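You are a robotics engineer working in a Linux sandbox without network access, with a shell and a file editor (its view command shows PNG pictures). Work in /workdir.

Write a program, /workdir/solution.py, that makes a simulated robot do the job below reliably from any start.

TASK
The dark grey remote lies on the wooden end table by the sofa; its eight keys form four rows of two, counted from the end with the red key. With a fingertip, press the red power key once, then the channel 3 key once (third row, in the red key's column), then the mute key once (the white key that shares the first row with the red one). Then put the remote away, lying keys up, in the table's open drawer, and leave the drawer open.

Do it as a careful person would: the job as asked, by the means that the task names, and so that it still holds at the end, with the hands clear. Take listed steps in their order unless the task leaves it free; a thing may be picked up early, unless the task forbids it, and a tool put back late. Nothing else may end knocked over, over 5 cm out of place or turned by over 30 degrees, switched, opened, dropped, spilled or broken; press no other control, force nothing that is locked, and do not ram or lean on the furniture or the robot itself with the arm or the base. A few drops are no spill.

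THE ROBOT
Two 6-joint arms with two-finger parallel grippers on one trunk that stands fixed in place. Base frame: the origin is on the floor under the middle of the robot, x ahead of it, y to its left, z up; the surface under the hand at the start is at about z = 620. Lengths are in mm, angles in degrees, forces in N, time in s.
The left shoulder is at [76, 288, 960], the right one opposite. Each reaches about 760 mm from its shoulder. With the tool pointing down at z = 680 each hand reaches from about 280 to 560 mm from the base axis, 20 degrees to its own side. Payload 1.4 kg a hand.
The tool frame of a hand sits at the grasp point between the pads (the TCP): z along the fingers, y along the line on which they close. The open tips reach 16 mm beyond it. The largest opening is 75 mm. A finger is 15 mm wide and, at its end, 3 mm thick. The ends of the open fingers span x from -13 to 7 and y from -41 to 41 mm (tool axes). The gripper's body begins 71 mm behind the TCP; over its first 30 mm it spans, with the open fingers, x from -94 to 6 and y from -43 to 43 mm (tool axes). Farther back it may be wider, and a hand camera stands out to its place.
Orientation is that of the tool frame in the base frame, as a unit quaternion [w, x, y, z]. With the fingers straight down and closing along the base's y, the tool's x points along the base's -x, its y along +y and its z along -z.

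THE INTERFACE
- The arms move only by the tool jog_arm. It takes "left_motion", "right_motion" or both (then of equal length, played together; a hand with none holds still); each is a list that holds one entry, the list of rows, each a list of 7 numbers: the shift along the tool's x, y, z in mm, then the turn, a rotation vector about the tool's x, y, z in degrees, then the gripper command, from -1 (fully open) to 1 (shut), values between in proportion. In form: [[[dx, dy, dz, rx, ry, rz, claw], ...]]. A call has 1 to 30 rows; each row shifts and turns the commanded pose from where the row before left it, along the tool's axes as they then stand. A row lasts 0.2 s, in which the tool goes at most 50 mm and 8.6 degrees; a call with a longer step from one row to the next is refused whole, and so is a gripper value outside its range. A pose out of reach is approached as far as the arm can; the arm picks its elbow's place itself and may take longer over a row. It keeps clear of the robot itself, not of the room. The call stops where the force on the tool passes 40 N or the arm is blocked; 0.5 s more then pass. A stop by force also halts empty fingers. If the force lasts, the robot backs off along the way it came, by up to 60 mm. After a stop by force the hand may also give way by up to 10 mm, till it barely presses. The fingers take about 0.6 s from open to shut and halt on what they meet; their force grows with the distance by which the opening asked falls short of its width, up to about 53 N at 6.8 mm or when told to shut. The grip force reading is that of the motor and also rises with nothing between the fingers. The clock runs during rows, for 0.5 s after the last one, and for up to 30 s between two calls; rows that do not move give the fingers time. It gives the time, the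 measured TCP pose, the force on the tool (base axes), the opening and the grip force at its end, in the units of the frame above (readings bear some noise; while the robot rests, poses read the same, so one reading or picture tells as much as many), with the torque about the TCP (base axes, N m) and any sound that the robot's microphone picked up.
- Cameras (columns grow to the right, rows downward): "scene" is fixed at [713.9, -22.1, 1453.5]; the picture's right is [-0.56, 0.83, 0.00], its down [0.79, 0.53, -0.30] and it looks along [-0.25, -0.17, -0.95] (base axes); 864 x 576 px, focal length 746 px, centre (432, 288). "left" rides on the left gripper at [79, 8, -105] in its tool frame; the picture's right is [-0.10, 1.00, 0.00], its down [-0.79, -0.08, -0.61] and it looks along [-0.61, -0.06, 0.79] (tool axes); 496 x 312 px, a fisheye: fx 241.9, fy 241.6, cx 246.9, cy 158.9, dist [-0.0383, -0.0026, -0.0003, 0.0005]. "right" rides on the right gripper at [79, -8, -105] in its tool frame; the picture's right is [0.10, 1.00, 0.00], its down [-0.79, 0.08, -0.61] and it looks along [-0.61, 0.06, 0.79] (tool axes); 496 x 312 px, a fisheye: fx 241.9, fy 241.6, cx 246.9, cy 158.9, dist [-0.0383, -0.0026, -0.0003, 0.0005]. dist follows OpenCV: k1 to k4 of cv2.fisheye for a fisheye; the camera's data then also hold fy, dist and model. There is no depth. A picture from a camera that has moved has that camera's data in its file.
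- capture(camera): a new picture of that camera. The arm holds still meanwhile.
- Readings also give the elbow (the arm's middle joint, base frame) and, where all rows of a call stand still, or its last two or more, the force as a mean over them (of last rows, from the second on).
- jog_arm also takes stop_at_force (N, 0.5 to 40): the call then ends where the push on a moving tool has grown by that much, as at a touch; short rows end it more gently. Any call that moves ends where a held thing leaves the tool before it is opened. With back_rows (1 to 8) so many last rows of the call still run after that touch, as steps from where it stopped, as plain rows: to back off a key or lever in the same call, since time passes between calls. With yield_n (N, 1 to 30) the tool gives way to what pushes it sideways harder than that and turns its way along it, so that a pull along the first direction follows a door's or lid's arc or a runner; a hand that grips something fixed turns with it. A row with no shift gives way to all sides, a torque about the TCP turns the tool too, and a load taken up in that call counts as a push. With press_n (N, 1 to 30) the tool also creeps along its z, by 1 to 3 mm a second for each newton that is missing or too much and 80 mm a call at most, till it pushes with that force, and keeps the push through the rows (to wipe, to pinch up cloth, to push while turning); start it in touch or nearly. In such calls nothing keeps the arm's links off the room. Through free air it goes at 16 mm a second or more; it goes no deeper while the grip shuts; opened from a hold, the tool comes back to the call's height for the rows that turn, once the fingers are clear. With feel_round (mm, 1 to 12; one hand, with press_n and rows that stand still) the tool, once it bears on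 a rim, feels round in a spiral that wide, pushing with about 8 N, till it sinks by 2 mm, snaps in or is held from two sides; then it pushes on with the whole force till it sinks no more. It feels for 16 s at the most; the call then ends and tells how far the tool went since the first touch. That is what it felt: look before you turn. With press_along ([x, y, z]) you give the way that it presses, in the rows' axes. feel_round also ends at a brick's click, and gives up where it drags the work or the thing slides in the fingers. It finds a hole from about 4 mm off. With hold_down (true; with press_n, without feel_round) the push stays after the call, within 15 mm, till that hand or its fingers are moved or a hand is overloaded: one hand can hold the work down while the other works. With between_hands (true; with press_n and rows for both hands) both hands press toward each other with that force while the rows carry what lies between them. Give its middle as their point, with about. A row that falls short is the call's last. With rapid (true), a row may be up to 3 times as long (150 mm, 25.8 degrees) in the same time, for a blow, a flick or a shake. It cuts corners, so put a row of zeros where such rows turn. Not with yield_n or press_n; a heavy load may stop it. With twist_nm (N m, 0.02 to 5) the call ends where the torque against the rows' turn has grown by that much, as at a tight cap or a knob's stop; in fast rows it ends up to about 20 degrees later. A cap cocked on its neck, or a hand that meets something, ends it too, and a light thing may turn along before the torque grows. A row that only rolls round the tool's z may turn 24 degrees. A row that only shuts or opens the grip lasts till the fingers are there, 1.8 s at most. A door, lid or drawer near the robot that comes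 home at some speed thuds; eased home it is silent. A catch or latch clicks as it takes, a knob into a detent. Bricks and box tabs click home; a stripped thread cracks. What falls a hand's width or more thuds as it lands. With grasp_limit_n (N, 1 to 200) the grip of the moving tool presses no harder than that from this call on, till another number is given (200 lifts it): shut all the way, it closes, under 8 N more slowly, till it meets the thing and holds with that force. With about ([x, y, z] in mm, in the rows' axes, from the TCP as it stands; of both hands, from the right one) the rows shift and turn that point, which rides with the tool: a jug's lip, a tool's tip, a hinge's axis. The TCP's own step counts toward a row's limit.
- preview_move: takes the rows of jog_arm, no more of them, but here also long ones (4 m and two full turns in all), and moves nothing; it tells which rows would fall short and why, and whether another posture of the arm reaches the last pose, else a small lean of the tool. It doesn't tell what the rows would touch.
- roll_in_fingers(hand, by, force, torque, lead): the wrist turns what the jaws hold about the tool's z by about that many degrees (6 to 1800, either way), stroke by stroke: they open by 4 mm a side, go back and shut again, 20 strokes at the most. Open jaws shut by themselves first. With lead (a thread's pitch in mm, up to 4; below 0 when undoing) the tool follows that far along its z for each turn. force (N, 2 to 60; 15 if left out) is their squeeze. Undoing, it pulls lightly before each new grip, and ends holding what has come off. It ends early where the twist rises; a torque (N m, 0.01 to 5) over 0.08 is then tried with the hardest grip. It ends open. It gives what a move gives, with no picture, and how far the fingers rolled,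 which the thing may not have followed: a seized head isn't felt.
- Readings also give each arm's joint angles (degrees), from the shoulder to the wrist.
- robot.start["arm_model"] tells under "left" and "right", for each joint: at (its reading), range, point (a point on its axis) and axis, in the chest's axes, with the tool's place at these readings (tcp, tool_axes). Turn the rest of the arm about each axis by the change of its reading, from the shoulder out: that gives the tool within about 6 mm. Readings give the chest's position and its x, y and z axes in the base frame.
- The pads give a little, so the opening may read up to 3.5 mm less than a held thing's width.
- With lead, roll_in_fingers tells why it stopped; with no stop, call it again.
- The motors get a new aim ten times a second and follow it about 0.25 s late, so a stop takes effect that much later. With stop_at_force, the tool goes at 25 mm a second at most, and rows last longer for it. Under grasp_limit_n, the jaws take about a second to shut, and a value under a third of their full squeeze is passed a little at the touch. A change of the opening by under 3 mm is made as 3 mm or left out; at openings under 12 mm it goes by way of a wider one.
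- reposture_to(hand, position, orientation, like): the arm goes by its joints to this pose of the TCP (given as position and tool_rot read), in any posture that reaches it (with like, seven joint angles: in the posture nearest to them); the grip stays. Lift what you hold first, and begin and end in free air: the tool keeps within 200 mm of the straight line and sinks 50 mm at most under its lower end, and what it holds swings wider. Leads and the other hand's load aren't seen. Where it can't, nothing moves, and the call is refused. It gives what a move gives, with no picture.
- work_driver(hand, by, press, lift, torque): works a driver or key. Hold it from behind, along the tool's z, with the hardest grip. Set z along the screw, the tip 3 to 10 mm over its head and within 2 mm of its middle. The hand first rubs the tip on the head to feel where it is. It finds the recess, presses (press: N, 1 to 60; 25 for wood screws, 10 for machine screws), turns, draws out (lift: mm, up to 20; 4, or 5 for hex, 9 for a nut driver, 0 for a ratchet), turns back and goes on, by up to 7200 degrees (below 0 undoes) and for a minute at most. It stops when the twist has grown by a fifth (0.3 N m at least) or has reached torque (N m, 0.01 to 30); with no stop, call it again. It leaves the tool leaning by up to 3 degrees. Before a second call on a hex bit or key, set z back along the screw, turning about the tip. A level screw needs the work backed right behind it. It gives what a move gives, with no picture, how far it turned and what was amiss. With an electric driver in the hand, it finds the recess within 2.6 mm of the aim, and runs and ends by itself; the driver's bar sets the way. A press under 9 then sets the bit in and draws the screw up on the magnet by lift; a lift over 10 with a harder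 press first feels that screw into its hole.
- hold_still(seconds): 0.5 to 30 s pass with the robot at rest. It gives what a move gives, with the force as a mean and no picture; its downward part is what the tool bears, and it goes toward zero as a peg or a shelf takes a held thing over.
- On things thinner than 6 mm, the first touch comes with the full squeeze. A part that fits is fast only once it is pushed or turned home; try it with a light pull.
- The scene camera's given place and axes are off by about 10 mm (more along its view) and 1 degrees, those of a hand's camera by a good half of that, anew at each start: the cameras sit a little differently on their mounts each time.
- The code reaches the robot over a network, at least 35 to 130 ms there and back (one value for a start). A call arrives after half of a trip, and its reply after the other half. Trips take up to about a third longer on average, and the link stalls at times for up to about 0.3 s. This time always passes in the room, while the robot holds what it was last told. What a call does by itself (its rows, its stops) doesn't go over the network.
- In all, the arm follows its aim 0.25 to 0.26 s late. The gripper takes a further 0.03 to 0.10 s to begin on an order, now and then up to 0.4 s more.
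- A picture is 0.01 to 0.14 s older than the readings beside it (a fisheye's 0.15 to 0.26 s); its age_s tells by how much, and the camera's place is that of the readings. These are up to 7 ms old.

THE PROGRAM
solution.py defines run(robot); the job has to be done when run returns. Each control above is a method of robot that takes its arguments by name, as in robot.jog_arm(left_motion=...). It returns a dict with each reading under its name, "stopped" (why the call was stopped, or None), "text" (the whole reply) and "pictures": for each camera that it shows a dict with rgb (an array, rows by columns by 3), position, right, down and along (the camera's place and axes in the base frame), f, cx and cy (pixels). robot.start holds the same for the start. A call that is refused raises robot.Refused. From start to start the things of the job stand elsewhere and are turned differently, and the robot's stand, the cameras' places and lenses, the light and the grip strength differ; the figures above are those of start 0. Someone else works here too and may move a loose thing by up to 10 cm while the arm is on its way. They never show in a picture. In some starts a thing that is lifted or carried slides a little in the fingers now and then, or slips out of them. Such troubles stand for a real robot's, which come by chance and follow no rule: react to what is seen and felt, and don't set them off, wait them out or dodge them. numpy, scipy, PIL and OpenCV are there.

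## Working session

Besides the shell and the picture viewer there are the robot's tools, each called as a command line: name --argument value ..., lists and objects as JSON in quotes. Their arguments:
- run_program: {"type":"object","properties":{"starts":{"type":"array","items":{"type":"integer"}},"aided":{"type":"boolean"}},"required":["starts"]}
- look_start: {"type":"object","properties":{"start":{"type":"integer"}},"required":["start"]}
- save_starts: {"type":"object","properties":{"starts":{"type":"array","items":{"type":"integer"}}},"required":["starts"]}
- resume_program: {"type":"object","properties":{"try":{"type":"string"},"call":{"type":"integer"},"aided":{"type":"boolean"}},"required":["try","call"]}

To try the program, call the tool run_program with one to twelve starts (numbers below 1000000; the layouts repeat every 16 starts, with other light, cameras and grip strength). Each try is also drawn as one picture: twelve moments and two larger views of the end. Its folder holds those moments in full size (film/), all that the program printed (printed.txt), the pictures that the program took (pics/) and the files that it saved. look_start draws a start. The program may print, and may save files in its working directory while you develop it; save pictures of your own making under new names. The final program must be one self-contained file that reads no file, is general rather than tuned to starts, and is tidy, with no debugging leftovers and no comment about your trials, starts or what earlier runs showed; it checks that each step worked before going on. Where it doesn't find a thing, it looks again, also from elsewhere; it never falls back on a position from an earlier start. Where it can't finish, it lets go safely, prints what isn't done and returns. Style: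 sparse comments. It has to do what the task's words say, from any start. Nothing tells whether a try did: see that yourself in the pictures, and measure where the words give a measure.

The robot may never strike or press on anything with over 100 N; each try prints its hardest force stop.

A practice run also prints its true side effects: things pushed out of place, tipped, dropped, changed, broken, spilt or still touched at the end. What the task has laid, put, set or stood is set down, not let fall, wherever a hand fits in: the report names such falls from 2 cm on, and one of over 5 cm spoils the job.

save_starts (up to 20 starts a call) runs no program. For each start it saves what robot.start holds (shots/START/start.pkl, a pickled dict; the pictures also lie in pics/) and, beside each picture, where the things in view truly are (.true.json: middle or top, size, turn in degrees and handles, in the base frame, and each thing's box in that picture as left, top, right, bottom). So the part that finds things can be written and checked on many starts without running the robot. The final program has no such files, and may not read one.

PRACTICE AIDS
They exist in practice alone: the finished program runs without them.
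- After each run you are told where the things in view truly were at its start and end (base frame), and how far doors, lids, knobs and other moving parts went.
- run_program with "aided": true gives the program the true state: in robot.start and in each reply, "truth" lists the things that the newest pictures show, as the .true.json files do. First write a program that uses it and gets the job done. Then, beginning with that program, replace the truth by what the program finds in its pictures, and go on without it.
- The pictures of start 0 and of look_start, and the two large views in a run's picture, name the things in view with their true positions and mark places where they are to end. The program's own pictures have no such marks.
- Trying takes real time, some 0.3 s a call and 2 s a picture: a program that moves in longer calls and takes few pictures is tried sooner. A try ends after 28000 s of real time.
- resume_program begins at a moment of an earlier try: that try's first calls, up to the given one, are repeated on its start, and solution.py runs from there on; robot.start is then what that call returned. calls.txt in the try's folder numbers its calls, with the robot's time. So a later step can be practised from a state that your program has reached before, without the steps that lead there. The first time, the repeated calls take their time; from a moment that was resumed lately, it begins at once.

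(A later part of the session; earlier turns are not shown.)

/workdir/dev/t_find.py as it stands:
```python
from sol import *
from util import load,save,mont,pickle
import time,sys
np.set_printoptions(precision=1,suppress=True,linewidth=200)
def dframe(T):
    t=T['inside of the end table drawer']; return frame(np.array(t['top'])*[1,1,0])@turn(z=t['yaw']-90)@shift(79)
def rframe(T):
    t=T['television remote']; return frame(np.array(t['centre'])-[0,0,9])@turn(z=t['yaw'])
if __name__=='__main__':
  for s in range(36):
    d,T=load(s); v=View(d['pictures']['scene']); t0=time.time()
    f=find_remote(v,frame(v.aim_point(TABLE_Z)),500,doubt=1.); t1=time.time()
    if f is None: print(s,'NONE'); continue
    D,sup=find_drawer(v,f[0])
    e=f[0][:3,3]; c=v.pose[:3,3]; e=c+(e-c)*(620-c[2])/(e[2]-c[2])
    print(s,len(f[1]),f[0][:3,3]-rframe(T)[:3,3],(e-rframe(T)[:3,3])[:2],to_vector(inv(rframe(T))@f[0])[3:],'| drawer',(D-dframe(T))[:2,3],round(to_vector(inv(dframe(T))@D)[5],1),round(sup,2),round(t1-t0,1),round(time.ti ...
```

```bash
cd /workdir/dev && cat p3.py
```

```text
# ---------------------------------------------------------------- arm geometry

BASES = {"left": np.array([59.0, 300.0, 960.0]), "right": np.array([59.0, -300.0, 960.0])}
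SHOULDER, UPPER_ARM, FOREARM, WRIST, ELBOW_BEND = 20.0, 264.0, 252.2, 73.7, 13.8
WRIST_TO_TCP = np.array([43.0, 0.0, 166.7])
# Joints: base, shoulder, elbow, wrist pitch, wrist yaw, roll. The elbow is kept well short of straight.
JOINT_LOW = np.array([-120, -30, 33, -80, -70, -110])
JOINT_HIGH = np.array([120, 112, 165, 82, 70, 110])
JOINT_STIFFNESS = np.array([80, 80, 80, 40, 10, 10])  # N m per radian
EASY_REACH = 535.0
TOOL_DOWN = turn(y=180)
FINGERTIP = np.array([4.0, 0.0, 15.5])


def forward(hand, q):
    pose = frame(BASES[hand]) @ turn(z=q[0]) @ shift(SHOULDER) @ turn(y=q[1]) @ shift(z=UPPER_ARM)
    pose = pose @ turn(y=q[2] - ELBOW_BEND) @ shift(z=FOREARM) @ turn(y=q[3] + ELBOW_BEND) @ shift(z=WRIST)
    return pose @ turn(x=q[4]) @ turn(z=q[5]) @ frame(WRIST_TO_TCP)


def inverse(hand, poses):
    """Joint angles for a stack of tool poses, and the wrist's centre, link direction and motor axis."""
    rot = poses[:, :3, :3]
    centre = poses[:, :3, 3] - rot @ WRIST_TO_TCP
    local = centre - BASES[hand]
    yaw = np.arctan2(local[:, 1], local[:, 0])
    radial = np.c_[np.cos(yaw), np.sin(yaw), 0 * yaw]
    sideways = np.cross(UP, radial)
    pitch = np.arctan2((rot[:, :, 2] * radial).sum(1), rot[:, 2, 2]) % (2 * np.pi)
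    link = np.sin(pitch)[:, None] * radial + np.cos(pitch)[:, None] * UP
    axis = np.cross(sideways, link)
    side = -np.arcsin(np.clip((rot[:, :, 2] * sideways).sum(1), -1, 1))
    roll = np.arctan2(-(rot[:, :, 1] * axis).sum(1), (rot[:, :, 0] * axis).sum(1))
    wrist = local - SHOULDER * radial - WRIST * link
    r, z = (wrist * radial).sum(1), wrist[:, 2]
    bend = np.arccos(np.clip((r * r + z * z - UPPER_ARM ** 2 - FOREARM ** 2) / (2 * UPPER_ARM * FOREARM), -1, 1))
    shoulder = np.arctan2(r, z) - np.arctan2(FOREARM * np.sin(bend), UPPER_ARM + FOREARM * np.cos(bend))
    elbow = bend + np.radians(ELBOW_BEND)
    return np.degrees(np.c_[yaw, shoulder, elbow, pitch - shoulder - elbow, side, roll]), centre, link, axis


def joints_of(hand, pose):
    return inverse(hand, pose[None])[0][0]


def pushing(hand, pose, force):
    """The command under which the soft joints push straight down with this force at the pose's fingertip."""
    q = joints_of(hand, pose)
    heights = np.array([apply(forward(hand, q + d), FINGERTIP)[2] for d in np.r_[[np.zeros(6)], 0.1 * np.eye(6)]])
    levers = (heights[0] - heights[1:]) / np.radians(0.1) / 1000
    return forward(hand, q + np.degrees(force * levers / JOINT_STIFFNESS))


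def carry_points(poses, points):
    return np.einsum("nij,kj->nki", poses[:, :3, :3], points) + poses[:, None, :3, 3]


def hand_spheres(width):
    """Spheres (x, y, z, radius) in tool axes round the hand, its camera and all of the fingers but their ends."""
    y = width / 2
    paired = [[-8, y + 5, -25, 14], [-2, y + 12, -58, 14], [-35, y + 10, -58, 14],
              [-10, max(36, y + 10), -88, 17], [-80, max(36, y + 10), -88, 17]]
    single = [[88, 0, -115, 23], [40, 0, -122, 12], [-43, 0, -130, 34], [-43, 0, -167, 36]]
    return np.vstack([paired, np.array(paired) * [1, -1, 1, 1], single])


# ---------------------------------------------------------------- surroundings

class Room:
    """Furniture and the things on the table as upright prisms: a top height and a map of distances."""
    HALF, STEP = 900.0, 4.0

    def __init__(self, drawer, view):
        self.drawer = drawer
        axis = np.arange(-self.HALF, self.HALF + 1, self.STEP)
        x, y = np.meshgrid(axis, abs(axis), indexing="ij")
        table = (x < -DRAWER_HALF[0]) & (y < TABLE_HALF_WIDTH)
        inside = (abs(x) <= DRAWER_HALF[0]) & (y < DRAWER_HALF[1])
        walls = ~inside & (abs(x - 10) < DRAWER_HALF[0] + 10) & (y < DRAWER_HALF[1] + 10)
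        self.table, self.edge = self.distances(table), self.distances(~table)
        self.brink = self.distances(~(table | inside))
        self.furniture = [(TABLE_Z, self.table), (DRAWER_RIM, self.distances(walls))]
        self.things = [(top, self.distances(area)) for top, area in self.find_things(view, table) if area.any()]

    def distances(self, area):
        return cv2.distanceTransform((~area).astype(np.uint8), cv2.DIST_L2, 5) * np.float32(self.STEP)

    def find_things(self, view, table):
        """The tissue box by its blue print, the tissue over its middle, and the plant by its leaves."""
        axis = np.arange(-self.HALF, self.HALF + 1, self.STEP)

        def pixels_at(z):
            return view.project(apply(self.drawer, grid(axis, axis, [z]))).reshape(*table.shape, 2)

        def footprint(mask, z):
            return lookup(mask.astype(np.float32), pixels_at(z)) > 0.5

        def outline(points):
            mask = np.zeros(view.usable.shape, np.uint8)
            if len(points) > 30:
                cv2.fillConvexPoly(mask, cv2.convexHull(np.round(points).astype(np.int32)), 1)
            return mask > 0

        r, g, b = np.moveaxis(cv2.GaussianBlur(view.rgb, (0, 0), 1.2) + 8, -1, 0)
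        on_table = outline(np.clip(pixels_at(TABLE_Z)[table], -2000, 3000))
        blue = outline(np.argwhere(on_table & (b > 1.7 * r) & (b > g) & (b > 70))[:, ::-1])
        box = footprint(blue, TABLE_Z) & footprint(blue, TABLE_Z + 70)
        box = self.distances(box) <= 12
        leaves = on_table & (g > 1.2 * r) & (g > 1.4 * b)
        return [(TABLE_Z + 70, box), (TABLE_Z + 190, self.distances(~box) > 40),
                (TABLE_Z + 210, footprint(leaves, TABLE_Z + 140))]

    def at(self, distances, points):
        local = apply(inv(self.drawer), points)[..., 1::-1]
        return lookup(distances, np.clip(local + self.HALF, 0, 2 * self.HALF) / self.STEP)

    def gaps(self, prisms, points):
        return [np.hypot(self.at(d, points), np.maximum(points[..., 2] - top, 0)) for top, d in prisms]

    def from_things(self, points):
        return np.min(self.gaps(self.things, points) + [np.full(points.shape[:-1], self.HALF)], axis=0)

    def clearance(self, points):
        z, gaps = points[..., 2], self.gaps(self.furniture + self.things, points)
        trunk = np.hypot(points[..., 0], points[..., 1]) - 90
        shoulders = np.hypot(np.maximum(points[..., 0] - 140, 0), np.maximum(abs(z - 890) - 45, 0))
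        return np.min(gaps + [z - DRAWER_FLOOR + 60, trunk, shoulders], axis=0)

    def margins(self, hand, poses, width, lowest=0.0):
        """For each tool pose, how far the joints are from their limits and the hand from other things."""
        q, centre, link, axis = inverse(hand, poses)
        spheres = hand_spheres(width)
        wrist = [centre - 45 * axis, centre - 75 * axis, centre - 45 * (axis + link), centre - WRIST * link]
        points = np.concatenate([carry_points(poses, spheres[:, :3]), np.stack(wrist, 1)], 1)
        radii = np.r_[spheres[:, 3], 32, 34, 35, 48]
        gaps = self.clearance(points) - radii
        gaps[:, [0, 5]] += 14
        headroom = (points[..., 2] - radii - lowest)[:, 10].reshape(-1, 1)
        return np.minimum(q - JOINT_LOW, JOINT_HIGH - q), np.c_[gaps, headroom].min(1)

    def cost(self, hand, poses, width, lowest=0.0):
        """The strain and crowding of each tool pose; infinite if out of reach or touching something."""
        margin, free = self.margins(hand, poses, width, lowest)
        strain = np.maximum(1 - margin / [15, 12, 30, 15, 15, 15], 0) ** 2 @ [3, 3, 8, 3, 3, 3]
        cost = strain + 6 * np.maximum(1 - free / 40, 0) ** 2
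        return np.where((margin.min(1) > 0) & (free > 4), cost, np.inf)


# ---------------------------------------------------------------- planning

def between(a, b, step=30.0, swing=6.0):
    """Poses along the straight way from a to b, without a."""
    move, spin = b[:3, 3] - a[:3, 3], to_vector(inv(a) @ b)[3:]
    n = int(max(1, np.ceil(np.linalg.norm(move) / step), np.ceil(np.linalg.norm(spin) / swing)))
    return [frame(t * move) @ a @ turn(*(t * spin)) for t in np.arange(1, n + 1) / n]


def joint_path(hand, a, b):
    qa, qb = joints_of(hand, a), joints_of(hand, b)
    for n in itertools.count(2):
        poses = [forward(hand, q) for q in np.linspace(qa, qb, n)]
        if all(np.all(np.less(gap(p, q), (36, 7))) for p, q in zip(poses, poses[1:])):
            return poses[1:]


def folded(hand, swing):
    return forward(hand, [swing, -10, 115, 72, 0, 0])


def plan_route(room, hand, goal):
    """A clear way from the folded arm to the goal, both ends included."""
    best = np.inf, None
    for rise, back in itertools.product((0, 30, 60, 100, 150, 200), (0, 40, 90, 150)):
        inward = unit((goal[:3, 3] - BASES[hand]) * [1, 1, 0])
        station = frame(rise * UP - back * inward) @ goal
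        start = folded(hand, joints_of(hand, station)[0])
        if joints_of(hand, station)[2] < JOINT_LOW[2] - 10:
            continue
        way = np.array([start] + joint_path(hand, start, station) + between(station, goal, 20))
        margin, free = room.margins(hand, way, 75)
        free = np.minimum(free, room.clearance(carry_points(way, [FINGERTIP])[:, 0]) - 40)
        cost = np.sum(np.maximum(1 - free / 70, 0) ** 3) + np.sum(np.maximum(-margin, 0)) + len(way) / 30
        if cost < best[0]:
            best = cost, way
    return list(best[1])


def tip_at(point, attitude):
    return frame(point) @ attitude @ frame(-FINGERTIP)


def look_pose(remote, attitude, distance=75.0):
    middle = apply(remote, KEYS.mean(0))
    return tip_at(middle + distance * unit(UP - attitude[:3, 2]), attitude)


def keys_in_sight(tools, remote, mount, shut):
    """How many keys the hand's camera has in clear view from each tool pose."""
    keys = carry_points(inv(tools), apply(remote, KEYS))
    x, y, z = np.moveaxis(apply(inv(mount), keys), -1, 0)
    seen = (abs(np.arctan2(y, z)) < np.radians(32)) & (abs(np.arctan2(x, z)) < np.radians(45))
    eye = mount[:3, 3]
    crossing = eye + (keys - eye) * ((7.5 - eye[0]) / np.minimum(keys[..., 0] - eye[0], -1))[..., None]
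    behind = 26 - crossing[..., 2]
    across = abs(crossing[..., 1]) if shut else abs(abs(crossing[..., 1]) - 42)
    return np.sum(seen & ~((behind > 0) & (across < 8 + 0.28 * behind)), axis=1)


def grazing(tools):
    """A cost for the hand's camera looking at the fingertip from too low."""
    return 8 * np.maximum(0.7 - tools[:, 2, :3] @ unit(np.array([75, 0, -120])), 0)


def plan_press(room, hand, mount, remote):
    """Cost and attitude of the tool for pressing the three keys."""
    bearing = heading(remote[:3, 3] - BASES[hand])
    options = grid(np.arange(0, 51, 5.0), [-20, 0, 20], np.arange(-105, 106, 15.0))
    attitudes = np.array([turn(z=bearing + aside) @ turn(y=-lean) @ turn(z=roll - aside) @ TOOL_DOWN
                          for lean, aside, roll in options])
    cost = (options[:, 0] / 28) ** 2 + (options[:, 1] / 40) ** 2 + (options[:, 2] / 120) ** 2
    cost += 12 * np.maximum(attitudes[:, 2, 0] - 0.1, 0) + grazing(attitudes)
    lowest = TABLE_Z + KEY_TOP
    cost += room.cost(hand, np.array([look_pose(remote, a) for a in attitudes]), 0, lowest) / 3
    for key in apply(remote, KEYS[[POWER, CHANNEL_3, MUTE]]):
        down = frame(key) @ attitudes @ frame(-FINGERTIP)
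        cost += room.cost(hand, down, 0, lowest) / 3 + room.cost(hand, shift(z=30) @ down, 0, lowest) / 9
        cost += 0.5 * np.maximum(5 - keys_in_sight(shift(z=6) @ down, remote, mount, True), 0) ** 2
    return cost.min(), attitudes[cost.argmin()]


def grip_pose(along, facing, pitch, lean):
    """The tool's pose in the remote's frame, fingertips just clear of what it lies on."""
    height = 4 + 6 * abs(np.sin(np.radians(pitch))) + 30 * abs(np.sin(np.radians(lean)))
    return shift(0, along, height) @ turn(y=lean) @ turn(x=pitch) @ turn(z=facing) @ TOOL_DOWN @ shift(-1, 0, -15.5)


REMOTE_RIM = np.vstack([grid([-28, 28], np.linspace(-90, 90, 5), [0.0]), [[0, 90, 0], [0, -90, 0]]])
DRAWER_SPOTS = np.array([shift(x, y, DRAWER_FLOOR) @ turn(z=yaw) for x, y, yaw in
                         grid(np.arange(-45, 76, 15.0), np.arange(-75, 76, 15.0), np.arange(0, 360, 15.0))])
WALL_GAPS = (DRAWER_HALF - abs(carry_points(DRAWER_SPOTS, REMOTE_RIM)[..., :2])).min(axis=(1, 2))


def place_options(room, hand, grip):
    """Poses for the held remote on the drawer's floor and their costs, best first."""
    roomy = WALL_GAPS > 18
    spots = room.drawer @ DRAWER_SPOTS[roomy]
    cost = 6 * np.maximum(1 - WALL_GAPS[roomy] / 60, 0) ** 2 + room.cost(hand, spots @ grip, 70, DRAWER_FLOOR)
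    cost += room.cost(hand, shift(z=TABLE_Z + 40 - DRAWER_FLOOR) @ spots @ grip, 56) / 3
    order = np.argsort(cost)[:np.sum(np.isfinite(cost))]
    return spots[order], cost[order]


def plan_carry(room, hand, grip, start):
    """Cost, the remote's way (low, and over table or drawer) from start to above its place, and that place."""
    spots, costs = place_options(room, hand, grip)
    if not len(spots):
        return np.inf, None, None
    costs = costs + np.array([gap(start, s)[1] / 120 for s in spots[:400]] + [9] * len(spots[400:]))
    best = np.inf, None, None
    in_drawer = start[2, 3] < DRAWER_RIM
    for i, height in itertools.product(np.argsort(costs)[:24:4], (30, 55, 95)):
        lifted, over = (shift(z=TABLE_Z + height - p[2, 3]) @ p for p in (flat(start), spots[i]))
        a, b = (apply(inv(room.drawer), p[:3, 3]) for p in (lifted, over))
        brink = frame(apply(room.drawer, [-DRAWER_HALF[0] - 15, np.clip(a[1], -70, 70), b[2]]), over[:3, :3])
        for corners in ([lifted, over], [lifted, brink, over])[:1 if in_drawer else 2]:
            way = np.array([lifted] + [p for c, d in zip(corners, corners[1:]) for p in between(c, d, 20, 6)])
            rim = carry_points(way, REMOTE_RIM)
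            free = room.from_things(rim).min()
            near_drawer = apply(inv(room.drawer), way[:, :3, 3])[:, 0] > -DRAWER_HALF[0] - 10
            inward = room.at(room.brink, way[near_drawer, :3, 3]).min(initial=100)
            cost = costs[i] + room.cost(hand, way @ grip, 56).max() / 3 + height / 60 + len(way) / 40
            cost += 6 * max(1 - free / 25, 0) ** 2 + 3 * max(1 - inward / 80, 0) ** 2
            if cost < best[0] and free > 3:
                best = cost, way, spots[i]
    return best


def rank_contacts(room, hand, remote, contacts, cost, width):
    """The tool poses in the remote's frame that can be reached, with their costs, best first."""
    contacts = np.array(contacts)
    cost = cost + grazing(contacts) / 3 + room.cost(hand, remote @ contacts, width, remote[2, 3] + KEY_TOP)
    cost += room.cost(hand, shift(z=70) @ remote @ contacts, width) / 3
    order = np.argsort(cost)[:np.sum(np.isfinite(cost))]
    return list(zip(contacts[order], cost[order]))


def grips(room, hand, remote, span, lean):
    """Grips across the remote, up to span from its middle and leaning to its side by up to lean."""
    options = grid(np.linspace(-span, span, 5), [-90, 90], np.arange(-42, 43, 7.0), np.arange(-lean, lean + 1, 4.0))
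    cost = (options[:, 0] / (0.7 * span)) ** 2 + (options[:, 2] / 30) ** 2 + 2 * (options[:, 3] / lean) ** 2
    return rank_contacts(room, hand, remote, [grip_pose(*o) for o in options], cost, 75)


def hooks(room, hand, remote):
    """Poses of the shut fingers behind the remote's far side."""
    side = np.sign(remote[:3, 0] @ (remote[:3, 3] - BASES[hand]))
    options = grid([-90, 90], np.arange(-30, 31, 10.0), np.arange(0, 31, 5.0))
    poses = [tip_at([side * (40 + 0.3 * lean), 0, 6], turn(y=-side * lean) @ turn(x=pitch) @ turn(z=facing) @ TOOL_DOWN)
             for facing, pitch, lean in options]
    return rank_contacts(room, hand, remote, poses, 2 + (options[:, 1] / 20) ** 2 + (options[:, 2] / 25) ** 2, 0)


def plan_grip(room, hand, remote):
    """Cost and grip, in the remote's frame, by which the remote can be taken and laid in the drawer."""
    best = np.inf, None
    for grip, cost in grips(room, hand, remote, 40, 4):
        if cost + 1 >= best[0]:
            break
        if cost + 1 + place_options(room, hand, grip)[1].min(initial=np.inf) < best[0]:
            total = cost + plan_carry(room, hand, grip, remote)[0]
            if total < best[0]:
                best = total, grip
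    return best


def key_reach(hand, remotes):
    keys = carry_points(remotes, KEYS[[POWER, MUTE, CHANNEL_3]])
    return np.linalg.norm((keys - BASES[hand])[..., :2], axis=-1).max(1)


def lying_cost(room, hand, remotes):
    """How awkwardly the remote would lie: far off, near the table's edge or close to other things."""
    inside = room.at(room.edge, carry_points(remotes, KEYS)).min(1)
    free = room.from_things(carry_points(remotes, REMOTE_RIM)).min(1)
    cost = np.maximum(key_reach(hand, remotes) - 470, 0) / 6
    cost += 6 * np.maximum(1 - inside / 45, 0) ** 2 + 6 * np.maximum(1 - free / 70, 0) ** 2
    return np.where((inside > 12) & (room.at(room.edge, remotes[:, :3, 3]) > 45), cost, np.inf)


def plan_slide(room, hand, remote):
    """Cost, contact, opening and move (in the remote's frame) that slide the remote nearer on the table."""
    steps = np.arange(-180, 181, 20.0)
    gripped = np.array([shift(x, y) @ turn(z=yaw) for x, y, yaw in grid(steps, steps, np.arange(-90, 91, 15.0))])
    pulled = np.array([shift(x, x * skew) for x, skew in grid(np.arange(-100, 101, 10.0), [-0.3, 0, 0.3])])
    start = flat(shift(z=TABLE_Z - remote[2, 3]) @ remote)
    near_enough = key_reach(hand, start[None])[0] - 20
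    free_now = room.from_things(apply(start, REMOTE_RIM)).min()
    best = np.inf, None, None, None
    for contacts, moves, width in ((grips(room, hand, start, 66, 8), gripped, 75), (hooks(room, hand, start), pulled, 0)):
        moves = moves[key_reach(hand, start @ moves) < near_enough]
        lying = lying_cost(room, hand, start @ moves) + np.linalg.norm(moves[:, :2, 3], axis=1) / 120
        lying += 2 * (1 - moves[:, 0, 0])
        for contact, cost in contacts[:12]:
            total = cost + lying + room.cost(hand, start @ moves @ contact, width, TABLE_Z + KEY_TOP) / 2
            for i in np.argsort(total)[:15]:
                if total[i] >= best[0]:
                    break
                way = np.array(between(start, start @ moves[i], 15))
                clear = room.from_things(carry_points(way, REMOTE_RIM)).min() >= min(10, free_now)
                if clear and np.isfinite(room.cost(hand, way @ contact, width, TABLE_Z + KEY_TOP).max()):
                    best = total[i], contact, width, moves[i]
    return best
```

```bash
cd /workdir/dev && cat p4.py
```

```text
# ---------------------------------------------------------------- moving

class GiveUp(Exception):
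    pass


class Arm:
    """One arm: aim is the pose last commanded, pose the one last read."""

    def __init__(self, robot, hand):
        self.robot, self.hand, self.claw, self.clicks = robot, hand, -1.0, 0
        self.read(robot.start)
        self.aim = self.pose
        picture = View(robot.start["pictures"][hand])
        self.mount = inv(self.pose) @ picture.pose
        self.shots = [(picture, self.width)]
        self.calibrated = False

    def read(self, reply):
        w, x, y, z = reply[f"{self.hand}_tool_rot"]
        self.pose = frame(reply[f"{self.hand}_position"], Rotation.from_quat([x, y, z, w]).as_matrix())
        self.width = reply[f"{self.hand}_width"]
        self.clicks += sum(line.count("click") for line in reply["text"].splitlines() if line.startswith("heard"))

    def follow(self, poses):
        """Go through the poses; False if the move was cut short."""
        for i in range(0, len(poses), 30):
            part = list(poses[i:i + 30])
            rows = [[*map(float, to_vector(inv(a) @ b)), self.claw] for a, b in zip([self.aim] + part, part)]
            reply = self.robot.jog_arm(**{f"{self.hand}_motion": [rows]})
            self.read(reply)
            self.aim = self.pose if reply["stopped"] or "out of reach" in reply["text"] else part[-1]
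            if reply["stopped"]:
                return False
        return True

    def go(self, *poses, step=30.0):
        return self.follow([p for a, b in zip((self.aim,) + poses, poses) for p in between(a, b, step)])

    def swing(self, *poses):
        return self.follow([p for a, b in zip((self.aim,) + poses, poses) for p in joint_path(self.hand, a, b)])

    def aim_for(self, pose):
        """The command that brings the soft joints to the pose, if they trail as they do now."""
        trail = to_vector(inv(self.pose) @ self.aim)
        return frame(self.aim[:3, 3] - self.pose[:3, 3]) @ pose @ turn(*trail[3:])

    def set_opening(self, width):
        self.claw = float(1 - width / 37.5)
        self.follow([self.aim] * 3)

    def view(self):
        view = View(self.robot.capture(camera=self.hand)["pictures"][self.hand], self.pose @ self.mount)
        mask_hand(view, self.mount, self.width)
        return view

    def calibrate(self):
        """Learn where the camera sits from the look of the open and the shut fingers."""
        for width in (75, 0):
            self.set_opening(width)
            self.shots = self.shots[-2:] + [(self.view(), self.width)]
        mount, share = fit_mount(self.shots, self.mount)
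        if share > 0.55:
            self.mount, self.calibrated = mount, True

    def tip(self):
        return apply(self.pose, FINGERTIP)


# ---------------------------------------------------------------- the job

class Job:
    def __init__(self, robot):
        self.robot = robot
        self.arms = {hand: Arm(robot, hand) for hand in BASES}
        self.arm = None
        self.room = self.drawer = None
        self.remote = self.surveyed = self.planned = None
        self.attitude = self.grip = None
        self.offsets = []

    # -- looking

    def park(self, swing=85):
        if self.arm:
            self.arm.go(shift(z=35) @ self.arm.aim)
            self.arm.go(*plan_route(self.room, self.arm.hand, self.arm.aim)[::-1], step=45)
            self.arm = self.attitude = None
        for hand, arm in self.arms.items():
            aside = folded(hand, swing * np.sign(BASES[hand][1]))
            if gap(arm.aim, aside)[0] > 30 and not arm.swing(folded(hand, joints_of(hand, arm.aim)[0]), aside):
                raise GiveUp(f"the {hand} arm met something on its way aside")

    def search_by_hand(self):
        for hand, swing in itertools.product(BASES, (0, -35, 35)):
            arm = self.arms[hand]
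            arm.swing(folded(hand, swing), forward(hand, [swing, 25, 85, 65, 0, 0]))
            view = arm.view()
            found = find_remote(view, frame(view.aim_point(TABLE_Z)), 350)
            self.park()
            if found:
                return found[0]
        raise GiveUp("the remote isn't to be seen lying keys up")

    def survey(self):
        """With the arms aside, find the remote, the drawer and the things around them."""
        last_seen = self.remote if self.arm else None
        for swing in (85, 105):
            self.park(swing)
            view = View(self.robot.capture(camera="scene")["pictures"]["scene"])
            found = find_remote(view, frame(view.aim_point(TABLE_Z)), 500, doubt=1.0)
            if found:
                break
        remote = flat(found[0] if found else self.search_by_hand())
        ground = min((TABLE_Z, DRAWER_FLOOR), key=lambda z: abs(z - remote[2, 3]))
        ray = remote[:3, 3] - view.pose[:3, 3]
        levelled = frame(ray * (ground - remote[2, 3]) / ray[2])
        self.surveyed = levelled @ remote
        if found:
            view.pose = levelled @ view.pose
        if self.drawer is None:
            self.drawer, support = find_drawer(view, self.surveyed)
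            if support < 0.35:
                raise GiveUp("the open drawer isn't to be seen")
        self.room = Room(self.drawer, view)
        self.remote = self.align(last_seen) @ self.surveyed

    def align(self, seen):
        """Correct the scene camera's view of the room by where a hand's camera has seen the remote."""
        if seen is not None and np.all(np.less(gap(flat(seen), self.surveyed), (45, 7))):
            self.offsets.append((seen - self.surveyed)[:2, 3])
        offset = shift(*np.median(self.offsets, axis=0)) if self.offsets else frame()
        self.room.drawer = offset @ self.drawer
        return offset

    def look(self, doubt=3.0):
        """Update the remote's pose from the hand's camera; False if it isn't seen."""
        view = self.arm.view()
        found = find_remote(view, self.remote, 120, doubt, self.remote) or find_remote(view, flat(self.remote), 260)
        if found:
            self.remote = found[0]
        return bool(found)

    def in_place(self, reach=20):
        return np.all(np.less(gap(flat(self.remote), flat(self.planned)), (reach, 10)))

    def approach(self, hand, pose, width):
        """Bring a hand near the remote; False if that doesn't lie where it was seen."""
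        self.arm, self.planned = self.arms[hand], self.remote
        way = plan_route(self.room, hand, pose)
        if not (self.arm.swing(way[0]) and self.arm.go(*way[1:], step=45)):
            return False
        for _ in range(3):
            if not self.arm.calibrated:
                self.arm.calibrate()
        self.arm.set_opening(width)
        if not self.look():
            self.arm.go(shift(z=30) @ self.arm.aim)
            if not self.look():
                return False
        self.align(self.remote)
        found, self.planned = self.in_place(45), self.remote
        return found

    def hover(self, target, tolerance):
        """Bring the tool from above to a pose that depends on the remote's, correcting by sight."""
        arm = self.arm
        for tries, height in enumerate([18] + [0] * 9):
            goal = arm.aim_for(shift(z=height) @ target())
            over = shift(z=18) @ goal
            way = between(arm.aim, shift(z=max(over[2, 3] - arm.aim[2, 3], 0)) @ arm.aim)
            way += between(way[-1], over) + between(over, goal, 7)
            if not (arm.follow(way) and self.look() and self.in_place()):
                return False
            miss = apply(target(), FINGERTIP) - arm.tip()
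            if not height and np.hypot(*miss[:2]) < tolerance * (1 + tries / 9) and abs(miss[2]) < 6:
                return True
        return False

    # -- taking hold

    def reach_down(self, hand, contact, width):
        """Lower the fingers beside the remote to a pose given in its frame."""
        if not (self.approach(hand, shift(z=75) @ self.remote @ contact, width)
                and self.hover(lambda: shift(z=30) @ self.remote @ contact, 2.0)):
            return False
        arm = self.arm
        for _ in range(4):
            height = (arm.pose - self.remote @ contact)[2, 3]
            if height < 2:
                return True
            if not arm.go(shift(z=-height) @ arm.aim, step=5) or self.look() and not self.in_place():
                return False
        return False

    def take_hold(self):
        self.grip = inv(self.remote) @ self.arm.pose
        self.arm.set_opening(0)
        return self.feel_grip()

    def holding(self):
        return self.grip is not None and abs(self.arm.width - 2 * REMOTE_HALF[0]) < 8

    def feel_grip(self):
        """Check that the remote is still held, and see how it sits in the fingers."""
        if not self.holding():
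            return False
        self.remote = self.arm.pose @ inv(self.grip)
        if self.look(doubt=20.0):
            self.grip = inv(self.remote) @ self.arm.pose
        return True

    def release(self):
        arm, self.grip = self.arm, None
        arm.set_opening(75)
        arm.go(shift(z=45) @ arm.aim, step=10)
        seen = self.look()
        arm.go(shift(z=max(TABLE_Z + 50 - arm.tip()[2], 0)) @ arm.aim, step=20)
        return seen

    def slide_nearer(self):
        """Slide a far remote over the table to where the arm is firm and sees well; False if there is no way."""
        plans = {hand: plan_slide(self.room, hand, self.remote) for hand in self.arms}
        hand = min(plans, key=lambda h: plans[h][0])
        _, contact, width, move = plans[hand]
        if contact is None:
            return False
        if self.reach_down(hand, contact, width) and (width == 0 or self.take_hold()):
            arm, start = self.arm, flat(self.remote)
            slack = unit(move[:3, 3]) * 10 * (width == 0)
            held = inv(start) @ shift(z=2) @ arm.pose
            arm.go(*[p @ held for p in between(start, start @ frame(slack) @ move, 12, 4)])
            self.remote = flat(arm.pose @ inv(held))
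        if self.grip is not None:
            self.release()
        return True

    def bring_in_reach(self):
        for _ in range(4):
            near = min(key_reach(hand, self.remote[None])[0] for hand in self.arms) < EASY_REACH
            if near or self.remote[2, 3] < DRAWER_RIM or not self.slide_nearer():
                return
            self.remote = None
            self.survey()

    # -- pressing

    def press(self, key):
        if self.attitude is None:
            self.bring_in_reach()
            plans = {hand: plan_press(self.room, hand, arm.mount, self.remote) for hand, arm in self.arms.items()}
            hand = min(plans, key=lambda h: plans[h][0])
            if np.isinf(plans[hand][0]):
                raise GiveUp("the keys are out of reach")
            if not self.approach(hand, look_pose(self.remote, plans[hand][1]), 0):
                return False
            self.attitude = plans[hand][1]
        arm, clicks = self.arm, self.arm.clicks
        if not self.hover(lambda: tip_at(apply(self.remote, KEYS[key]) + 12 * UP, self.attitude), 1.5):
            return False
        top = arm.aim
        touch = shift(z=apply(self.remote, KEYS[key])[2] + 1 - arm.tip()[2]) @ top
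        way = between(top, touch, 2)
        for forces in ((2, 4.5, 7, 7), (10, 13, 13), (16, 20, 20)):
            arm.follow(way + [pushing(arm.hand, touch, force) for force in forces])
            way = []
            if arm.clicks > clicks:
                break
        on_key = arm.clicks == clicks and self.look() and np.linalg.norm(arm.tip() - apply(self.remote, KEYS[key])) < 6
        arm.go(shift(z=12) @ touch, shift(z=20) @ top, step=45)
        return arm.clicks > clicks or on_key

    # -- putting away

    def stowed(self):
        corners = apply(inv(self.room.drawer) @ self.remote, REMOTE_RIM)
        return (abs(self.remote[2, 3] - DRAWER_FLOOR) < 20 and slope(self.remote) < 10
                and np.all(abs(corners[:, :2]) < DRAWER_HALF + 25))

    def pick_up(self):
        plans = {hand: plan_grip(self.room, hand, self.remote) for hand in self.arms}
        hand = min(plans, key=lambda h: plans[h][0])
        if plans[hand][1] is None:
            raise GiveUp("no hand can bring the remote to the drawer")
        if not (self.reach_down(hand, plans[hand][1], 75) and self.take_hold()):
            return False
        return self.arm.go(shift(z=35) @ self.arm.aim, step=10) and self.feel_grip()

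    def carry(self):
        arm = self.arm
        _, way, spot = plan_carry(self.room, arm.hand, self.grip, self.remote)
        if way is None:
            return False
        if not (arm.go(*[arm.aim_for(p @ self.grip) for p in way]) and self.feel_grip()):
            return False
        for height in (way[-1][2, 3] - DRAWER_FLOOR, 85, 25):
            goal = shift(z=height) @ spot
            if not (arm.go(arm.aim_for(goal @ self.grip), step=15) and self.feel_grip()):
                return False
        return True

    def set_down(self, ground):
        """Lower the remote till the ground bears it, let go and draw the hand back."""
        arm = self.arm
        height = (arm.pose @ inv(self.grip))[2, 3] - ground
        arm.go(shift(z=-max(height - 3, 0)) @ arm.aim, step=6)
        stalls = 0
        for _ in range(12):
            z = arm.pose[2, 3]
            arm.go(shift(z=-4) @ arm.aim)
            stalls = stalls + 1 if z - arm.pose[2, 3] < 1.5 else 0
            if stalls == 2 or not self.holding():
                break
        self.remote = arm.pose @ inv(self.grip)
        arm.go(shift(z=5) @ arm.aim)
        return self.release()

    def let_go(self):
        if self.holding():
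            below = (self.arm.pose @ inv(self.grip))[None, :3, 3]
            self.set_down(TABLE_Z if self.room.at(self.room.table, below)[0] == 0 else DRAWER_FLOOR)
        elif self.grip is not None:
            self.release()

    def put_away(self):
        if self.stowed():
            return True
        self.bring_in_reach()
        if self.pick_up() and self.carry():
            return self.set_down(DRAWER_FLOOR) and self.stowed()
        self.let_go()
        return False


def run(robot):
    job = Job(robot)
    steps = [("press the power key", lambda: job.press(POWER), True),
             ("press the channel 3 key", lambda: job.press(CHANNEL_3), False),
             ("press the mute key", lambda: job.press(MUTE), False),
             ("lay the remote keys up in the drawer", job.put_away, True)]
    try:
        while steps:
            name, step, survey_first = steps[0]
            for tries in range(6):
                if tries or survey_first:
                    job.survey()
                if step():
                    break
            else:
                raise GiveUp("it failed six times")
            print("Done:", steps.pop(0)[0])
    except (GiveUp, robot.Refused) as trouble:
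        print(f"Not done ({trouble}):", "; ".join(name for name, _, _ in steps))
    try:
        job.let_go()
        job.park()
    except (GiveUp, robot.Refused) as trouble:
        print(f"Not done ({trouble}): draw the hands back")
```

```bash
cd /workdir/dev && cat dbg.py brief.sh && cat t_log.py && ls /workdir/runs && diff <(cat sol.py dbg.py) ../solution.py && echo same
```

```text
# ---- development logging
import pickle, time, traceback
np.set_printoptions(precision=1, suppress=True, linewidth=220)
OUT = open('out.txt', 'w'); LOG = []; JOGS = []; DEPTH = [0]; JOB = [None]; NOW = [0]; TRUTH = {}; NPIC = [0]
def say(*a): print(f'{NOW[0]:6.1f}', ' ' * DEPTH[0], *a, file=OUT, flush=True)
def pz(P): return f'{P[:3,3]} h{heading(P[:3,1])-90:.0f} s{slope(P):.1f}'
def wrap(cls, name, after=None, quiet=False):
    f = getattr(cls, name)
    def g(self, *a, **k):
        if cls is Job: JOB[0] = self
        if not quiet: say('>', name, *[x for x in a if isinstance(x, (int, str, float))])
        DEPTH[0] += 1
        try: r = f(self, *a, **k)
        finally: DEPTH[0] -= 1
        say('<', name, r if isinstance(r, (bool, np.bool_)) else '', after(self, r, a) if after else '')
        return r
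    setattr(cls, name, g)
def tr():
    t = TRUTH.get('television remote'); return f"true {t['centre']} {t['yaw']} t{t['tilt']}" if t else ''
def lk(j, r, a):
    g = inv(j.remote) @ j.arm.pose
    return f'#{NPIC[0]} {pz(j.remote)} tip {apply(g, FINGERTIP)} zax {np.degrees(g[:2,2])} trail {(j.arm.pose-j.arm.aim)[:3,3]} w{j.arm.width} {tr()}'
wrap(Job, 'survey', lambda j, r, a: f'{pz(j.surveyed)} drawer {pz(j.drawer)} off {np.array(j.offsets).ravel()} {tr()}')
wrap(Job, 'look', lk, True)
wrap(Job, 'approach', lambda j, r, a: f'q {joints_of(j.arm.hand,j.arm.aim)} tilt {180-slope(j.arm.aim):.0f} off {np.array(j.offsets).ravel()}')
for n in ('slide_nearer', 'reach_down', 'press', 'hover', 'pick_up', 'carry', 'set_down', 'put_away', 'search_by_hand'): wrap(Job, n)
wrap(Arm, 'calibrate', lambda s, r, a: f'{s.calibrated} {s.mount[:3,3]}', True)
_pg, _pc = plan_grip, plan_carry
def plan_grip(room, hand, remote):
    global plan_carry
    keep, plan_carry = plan_carry, _pc
    c, G = _pg(room, hand, remote); plan_carry = keep
    say('plan_grip', hand, round(c, 1), '' if G is None else f'at {G[1,3]:.0f} pitch {np.degrees(np.arcsin(G[2,0])):.0f} lean {np.degrees(np.arcsin(G[2,1])):.0f}'); return c, G
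def plan_carry(room, hand, grip, start):
    r = _pc(room, hand, grip, start)
    say('plan_carry', round(r[0], 1), '' if r[1] is None else f'h{r[1][0][2,3]-620:.0f} n{len(r[1])} spot {pz(inv(room.drawer)@r[2])} abs {r[2][:3,3]} drawer {pz(room.drawer)}'); return r
_ps = plan_slide
def plan_slide(room, hand, remote):
    r = c, G, w, m = _ps(room, hand, remote)
    say('plan_slide', hand, round(c, 1), '' if G is None else f'w{w} at {G[:2,3]} pitch {np.degrees(np.arcsin(G[2,0])):.0f} lean {np.degrees(np.arcsin(G[2,1])):.0f} to {pz(remote@m)}'); return r
class Spy:
    def __init__(s, r): s.r, s.start, s.Refused = r, r.start, r.Refused
    def note(s, r):
        t = r.get('truth')
        if t:
            TRUTH.clear()
            for x in (t if isinstance(t, list) else t['things']): TRUTH[x['name']] = x
    def capture(s, **k):
        r = s.r.capture(**k); s.note(r); NPIC[0] += 1; j = JOB[0]; c = k['camera']
        p = dict(r['pictures'][c]); a = j.arms.get(c)
        LOG.append(dict(cam=c, pic=p, truth=dict(TRUTH), remote=j.remote, pose=a and a.pose, mount=a and a.mount, width=a and a.width)); return r
    def jog_arm(s, **k):
        r = s.r.jog_arm(**k); NOW[0] = r['time']
        ex = [l for l in r['text'].split('\n') if not l.startswith(('left_', 'right_', 'time', 'chest', 'left joints', 'right joints'))]
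        h = 'left' if 'left_motion' in k else 'right'; rows = k[h + '_motion'][0]
        a = JOB[0].arms[h]; aim = a.aim
        for row in rows: aim = aim @ from_vector(row[:6])
        JOGS.append(dict(hand=h, aim=aim, n=len(rows), **{k[len(h)+1:]: v for k, v in r.items() if k.startswith(h + '_')}))
        if ex or r['stopped'] or len(rows) == 1: say('jog', h, len(rows), r[h + '_position'], r[h + '_ft_force'], r[h + '_width'], r['stopped'] or '', ex or '')
        return r
_run = run
def run(robot):
    try: _run(Spy(robot))
    except Exception: say(traceback.format_exc()); print('CRASH')
    pickle.dump(LOG, open('log.pkl', 'wb')); pickle.dump(JOGS, open('jogs.pkl', 'wb'))
grep -E "survey  |plan_|False|held thing|click|stopped|reach|Trace|Error|< (press|put_away|draw_near|slide)" "$1"/out.txt | sed -E 's/ +/ /g; s/ drawer \[.*off \[[^]]*\]?//; s/\[.heard: /[/' | cut -c1-${2:-150}
from t_find import *
import glob
def getlog(run): return pickle.load(open(glob.glob(f'/workdir/runs/{run}*/log.pkl')[0],'rb'))
def hview(e):
    v=View(e['pic'],e['pose']@e['mount']); mask_hand(v,e['mount'],e['width']); return v
def draw(v,R,col=(0,255,0)):
    im=v.rgb.astype(np.uint8).copy()
    if R is not None:
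        for p in v.project(apply(R,KEYS)): cv2.circle(im,(int(round(p[0])),int(round(p[1]))),1,col,-1)
    return im
if __name__=='__main__':
    L=getlog(sys.argv[1]); ims=[]
    for n in map(int,sys.argv[2:]):
        e=L[n-1]
        if e['cam']=='scene': ims.append(cv2.resize(np.asarray(e['pic']['rgb']),(496,312))); continue
        v=hview(e); ims.append(draw(v,e['remote']))
        plane=e['remote']@shift(z=KEY_TOP); sp=key_spots(v,plane,120); print(n,sp.round().tolist())
        for keys,m in match_keys(sp)[:4]:
            keys=list(keys); seen=apply(plane,np.c_[sp,np.zeros(len(sp))])[list(m)]
            pose,err=fit_remote(v,keys,seen,plane[:3,2],20.); print('   ',keys,round(err,2),np.array(gap(pose,e['remote'])),likeness(v,pose,keys))
    save('h.jpg',mont(ims,min(3,len(ims))))
003_start1
004_start15
004_start8
004_start9
005_start12
006_start12
007_start0
007_start1
007_start2
007_start3
007_start4
007_start5
008_start25
008_start26
008_start27
008_start30
008_start31
009_start0
009_start2
009_start28
010_start16
010_start18
010_start19
010_start22
010_start29
same
```

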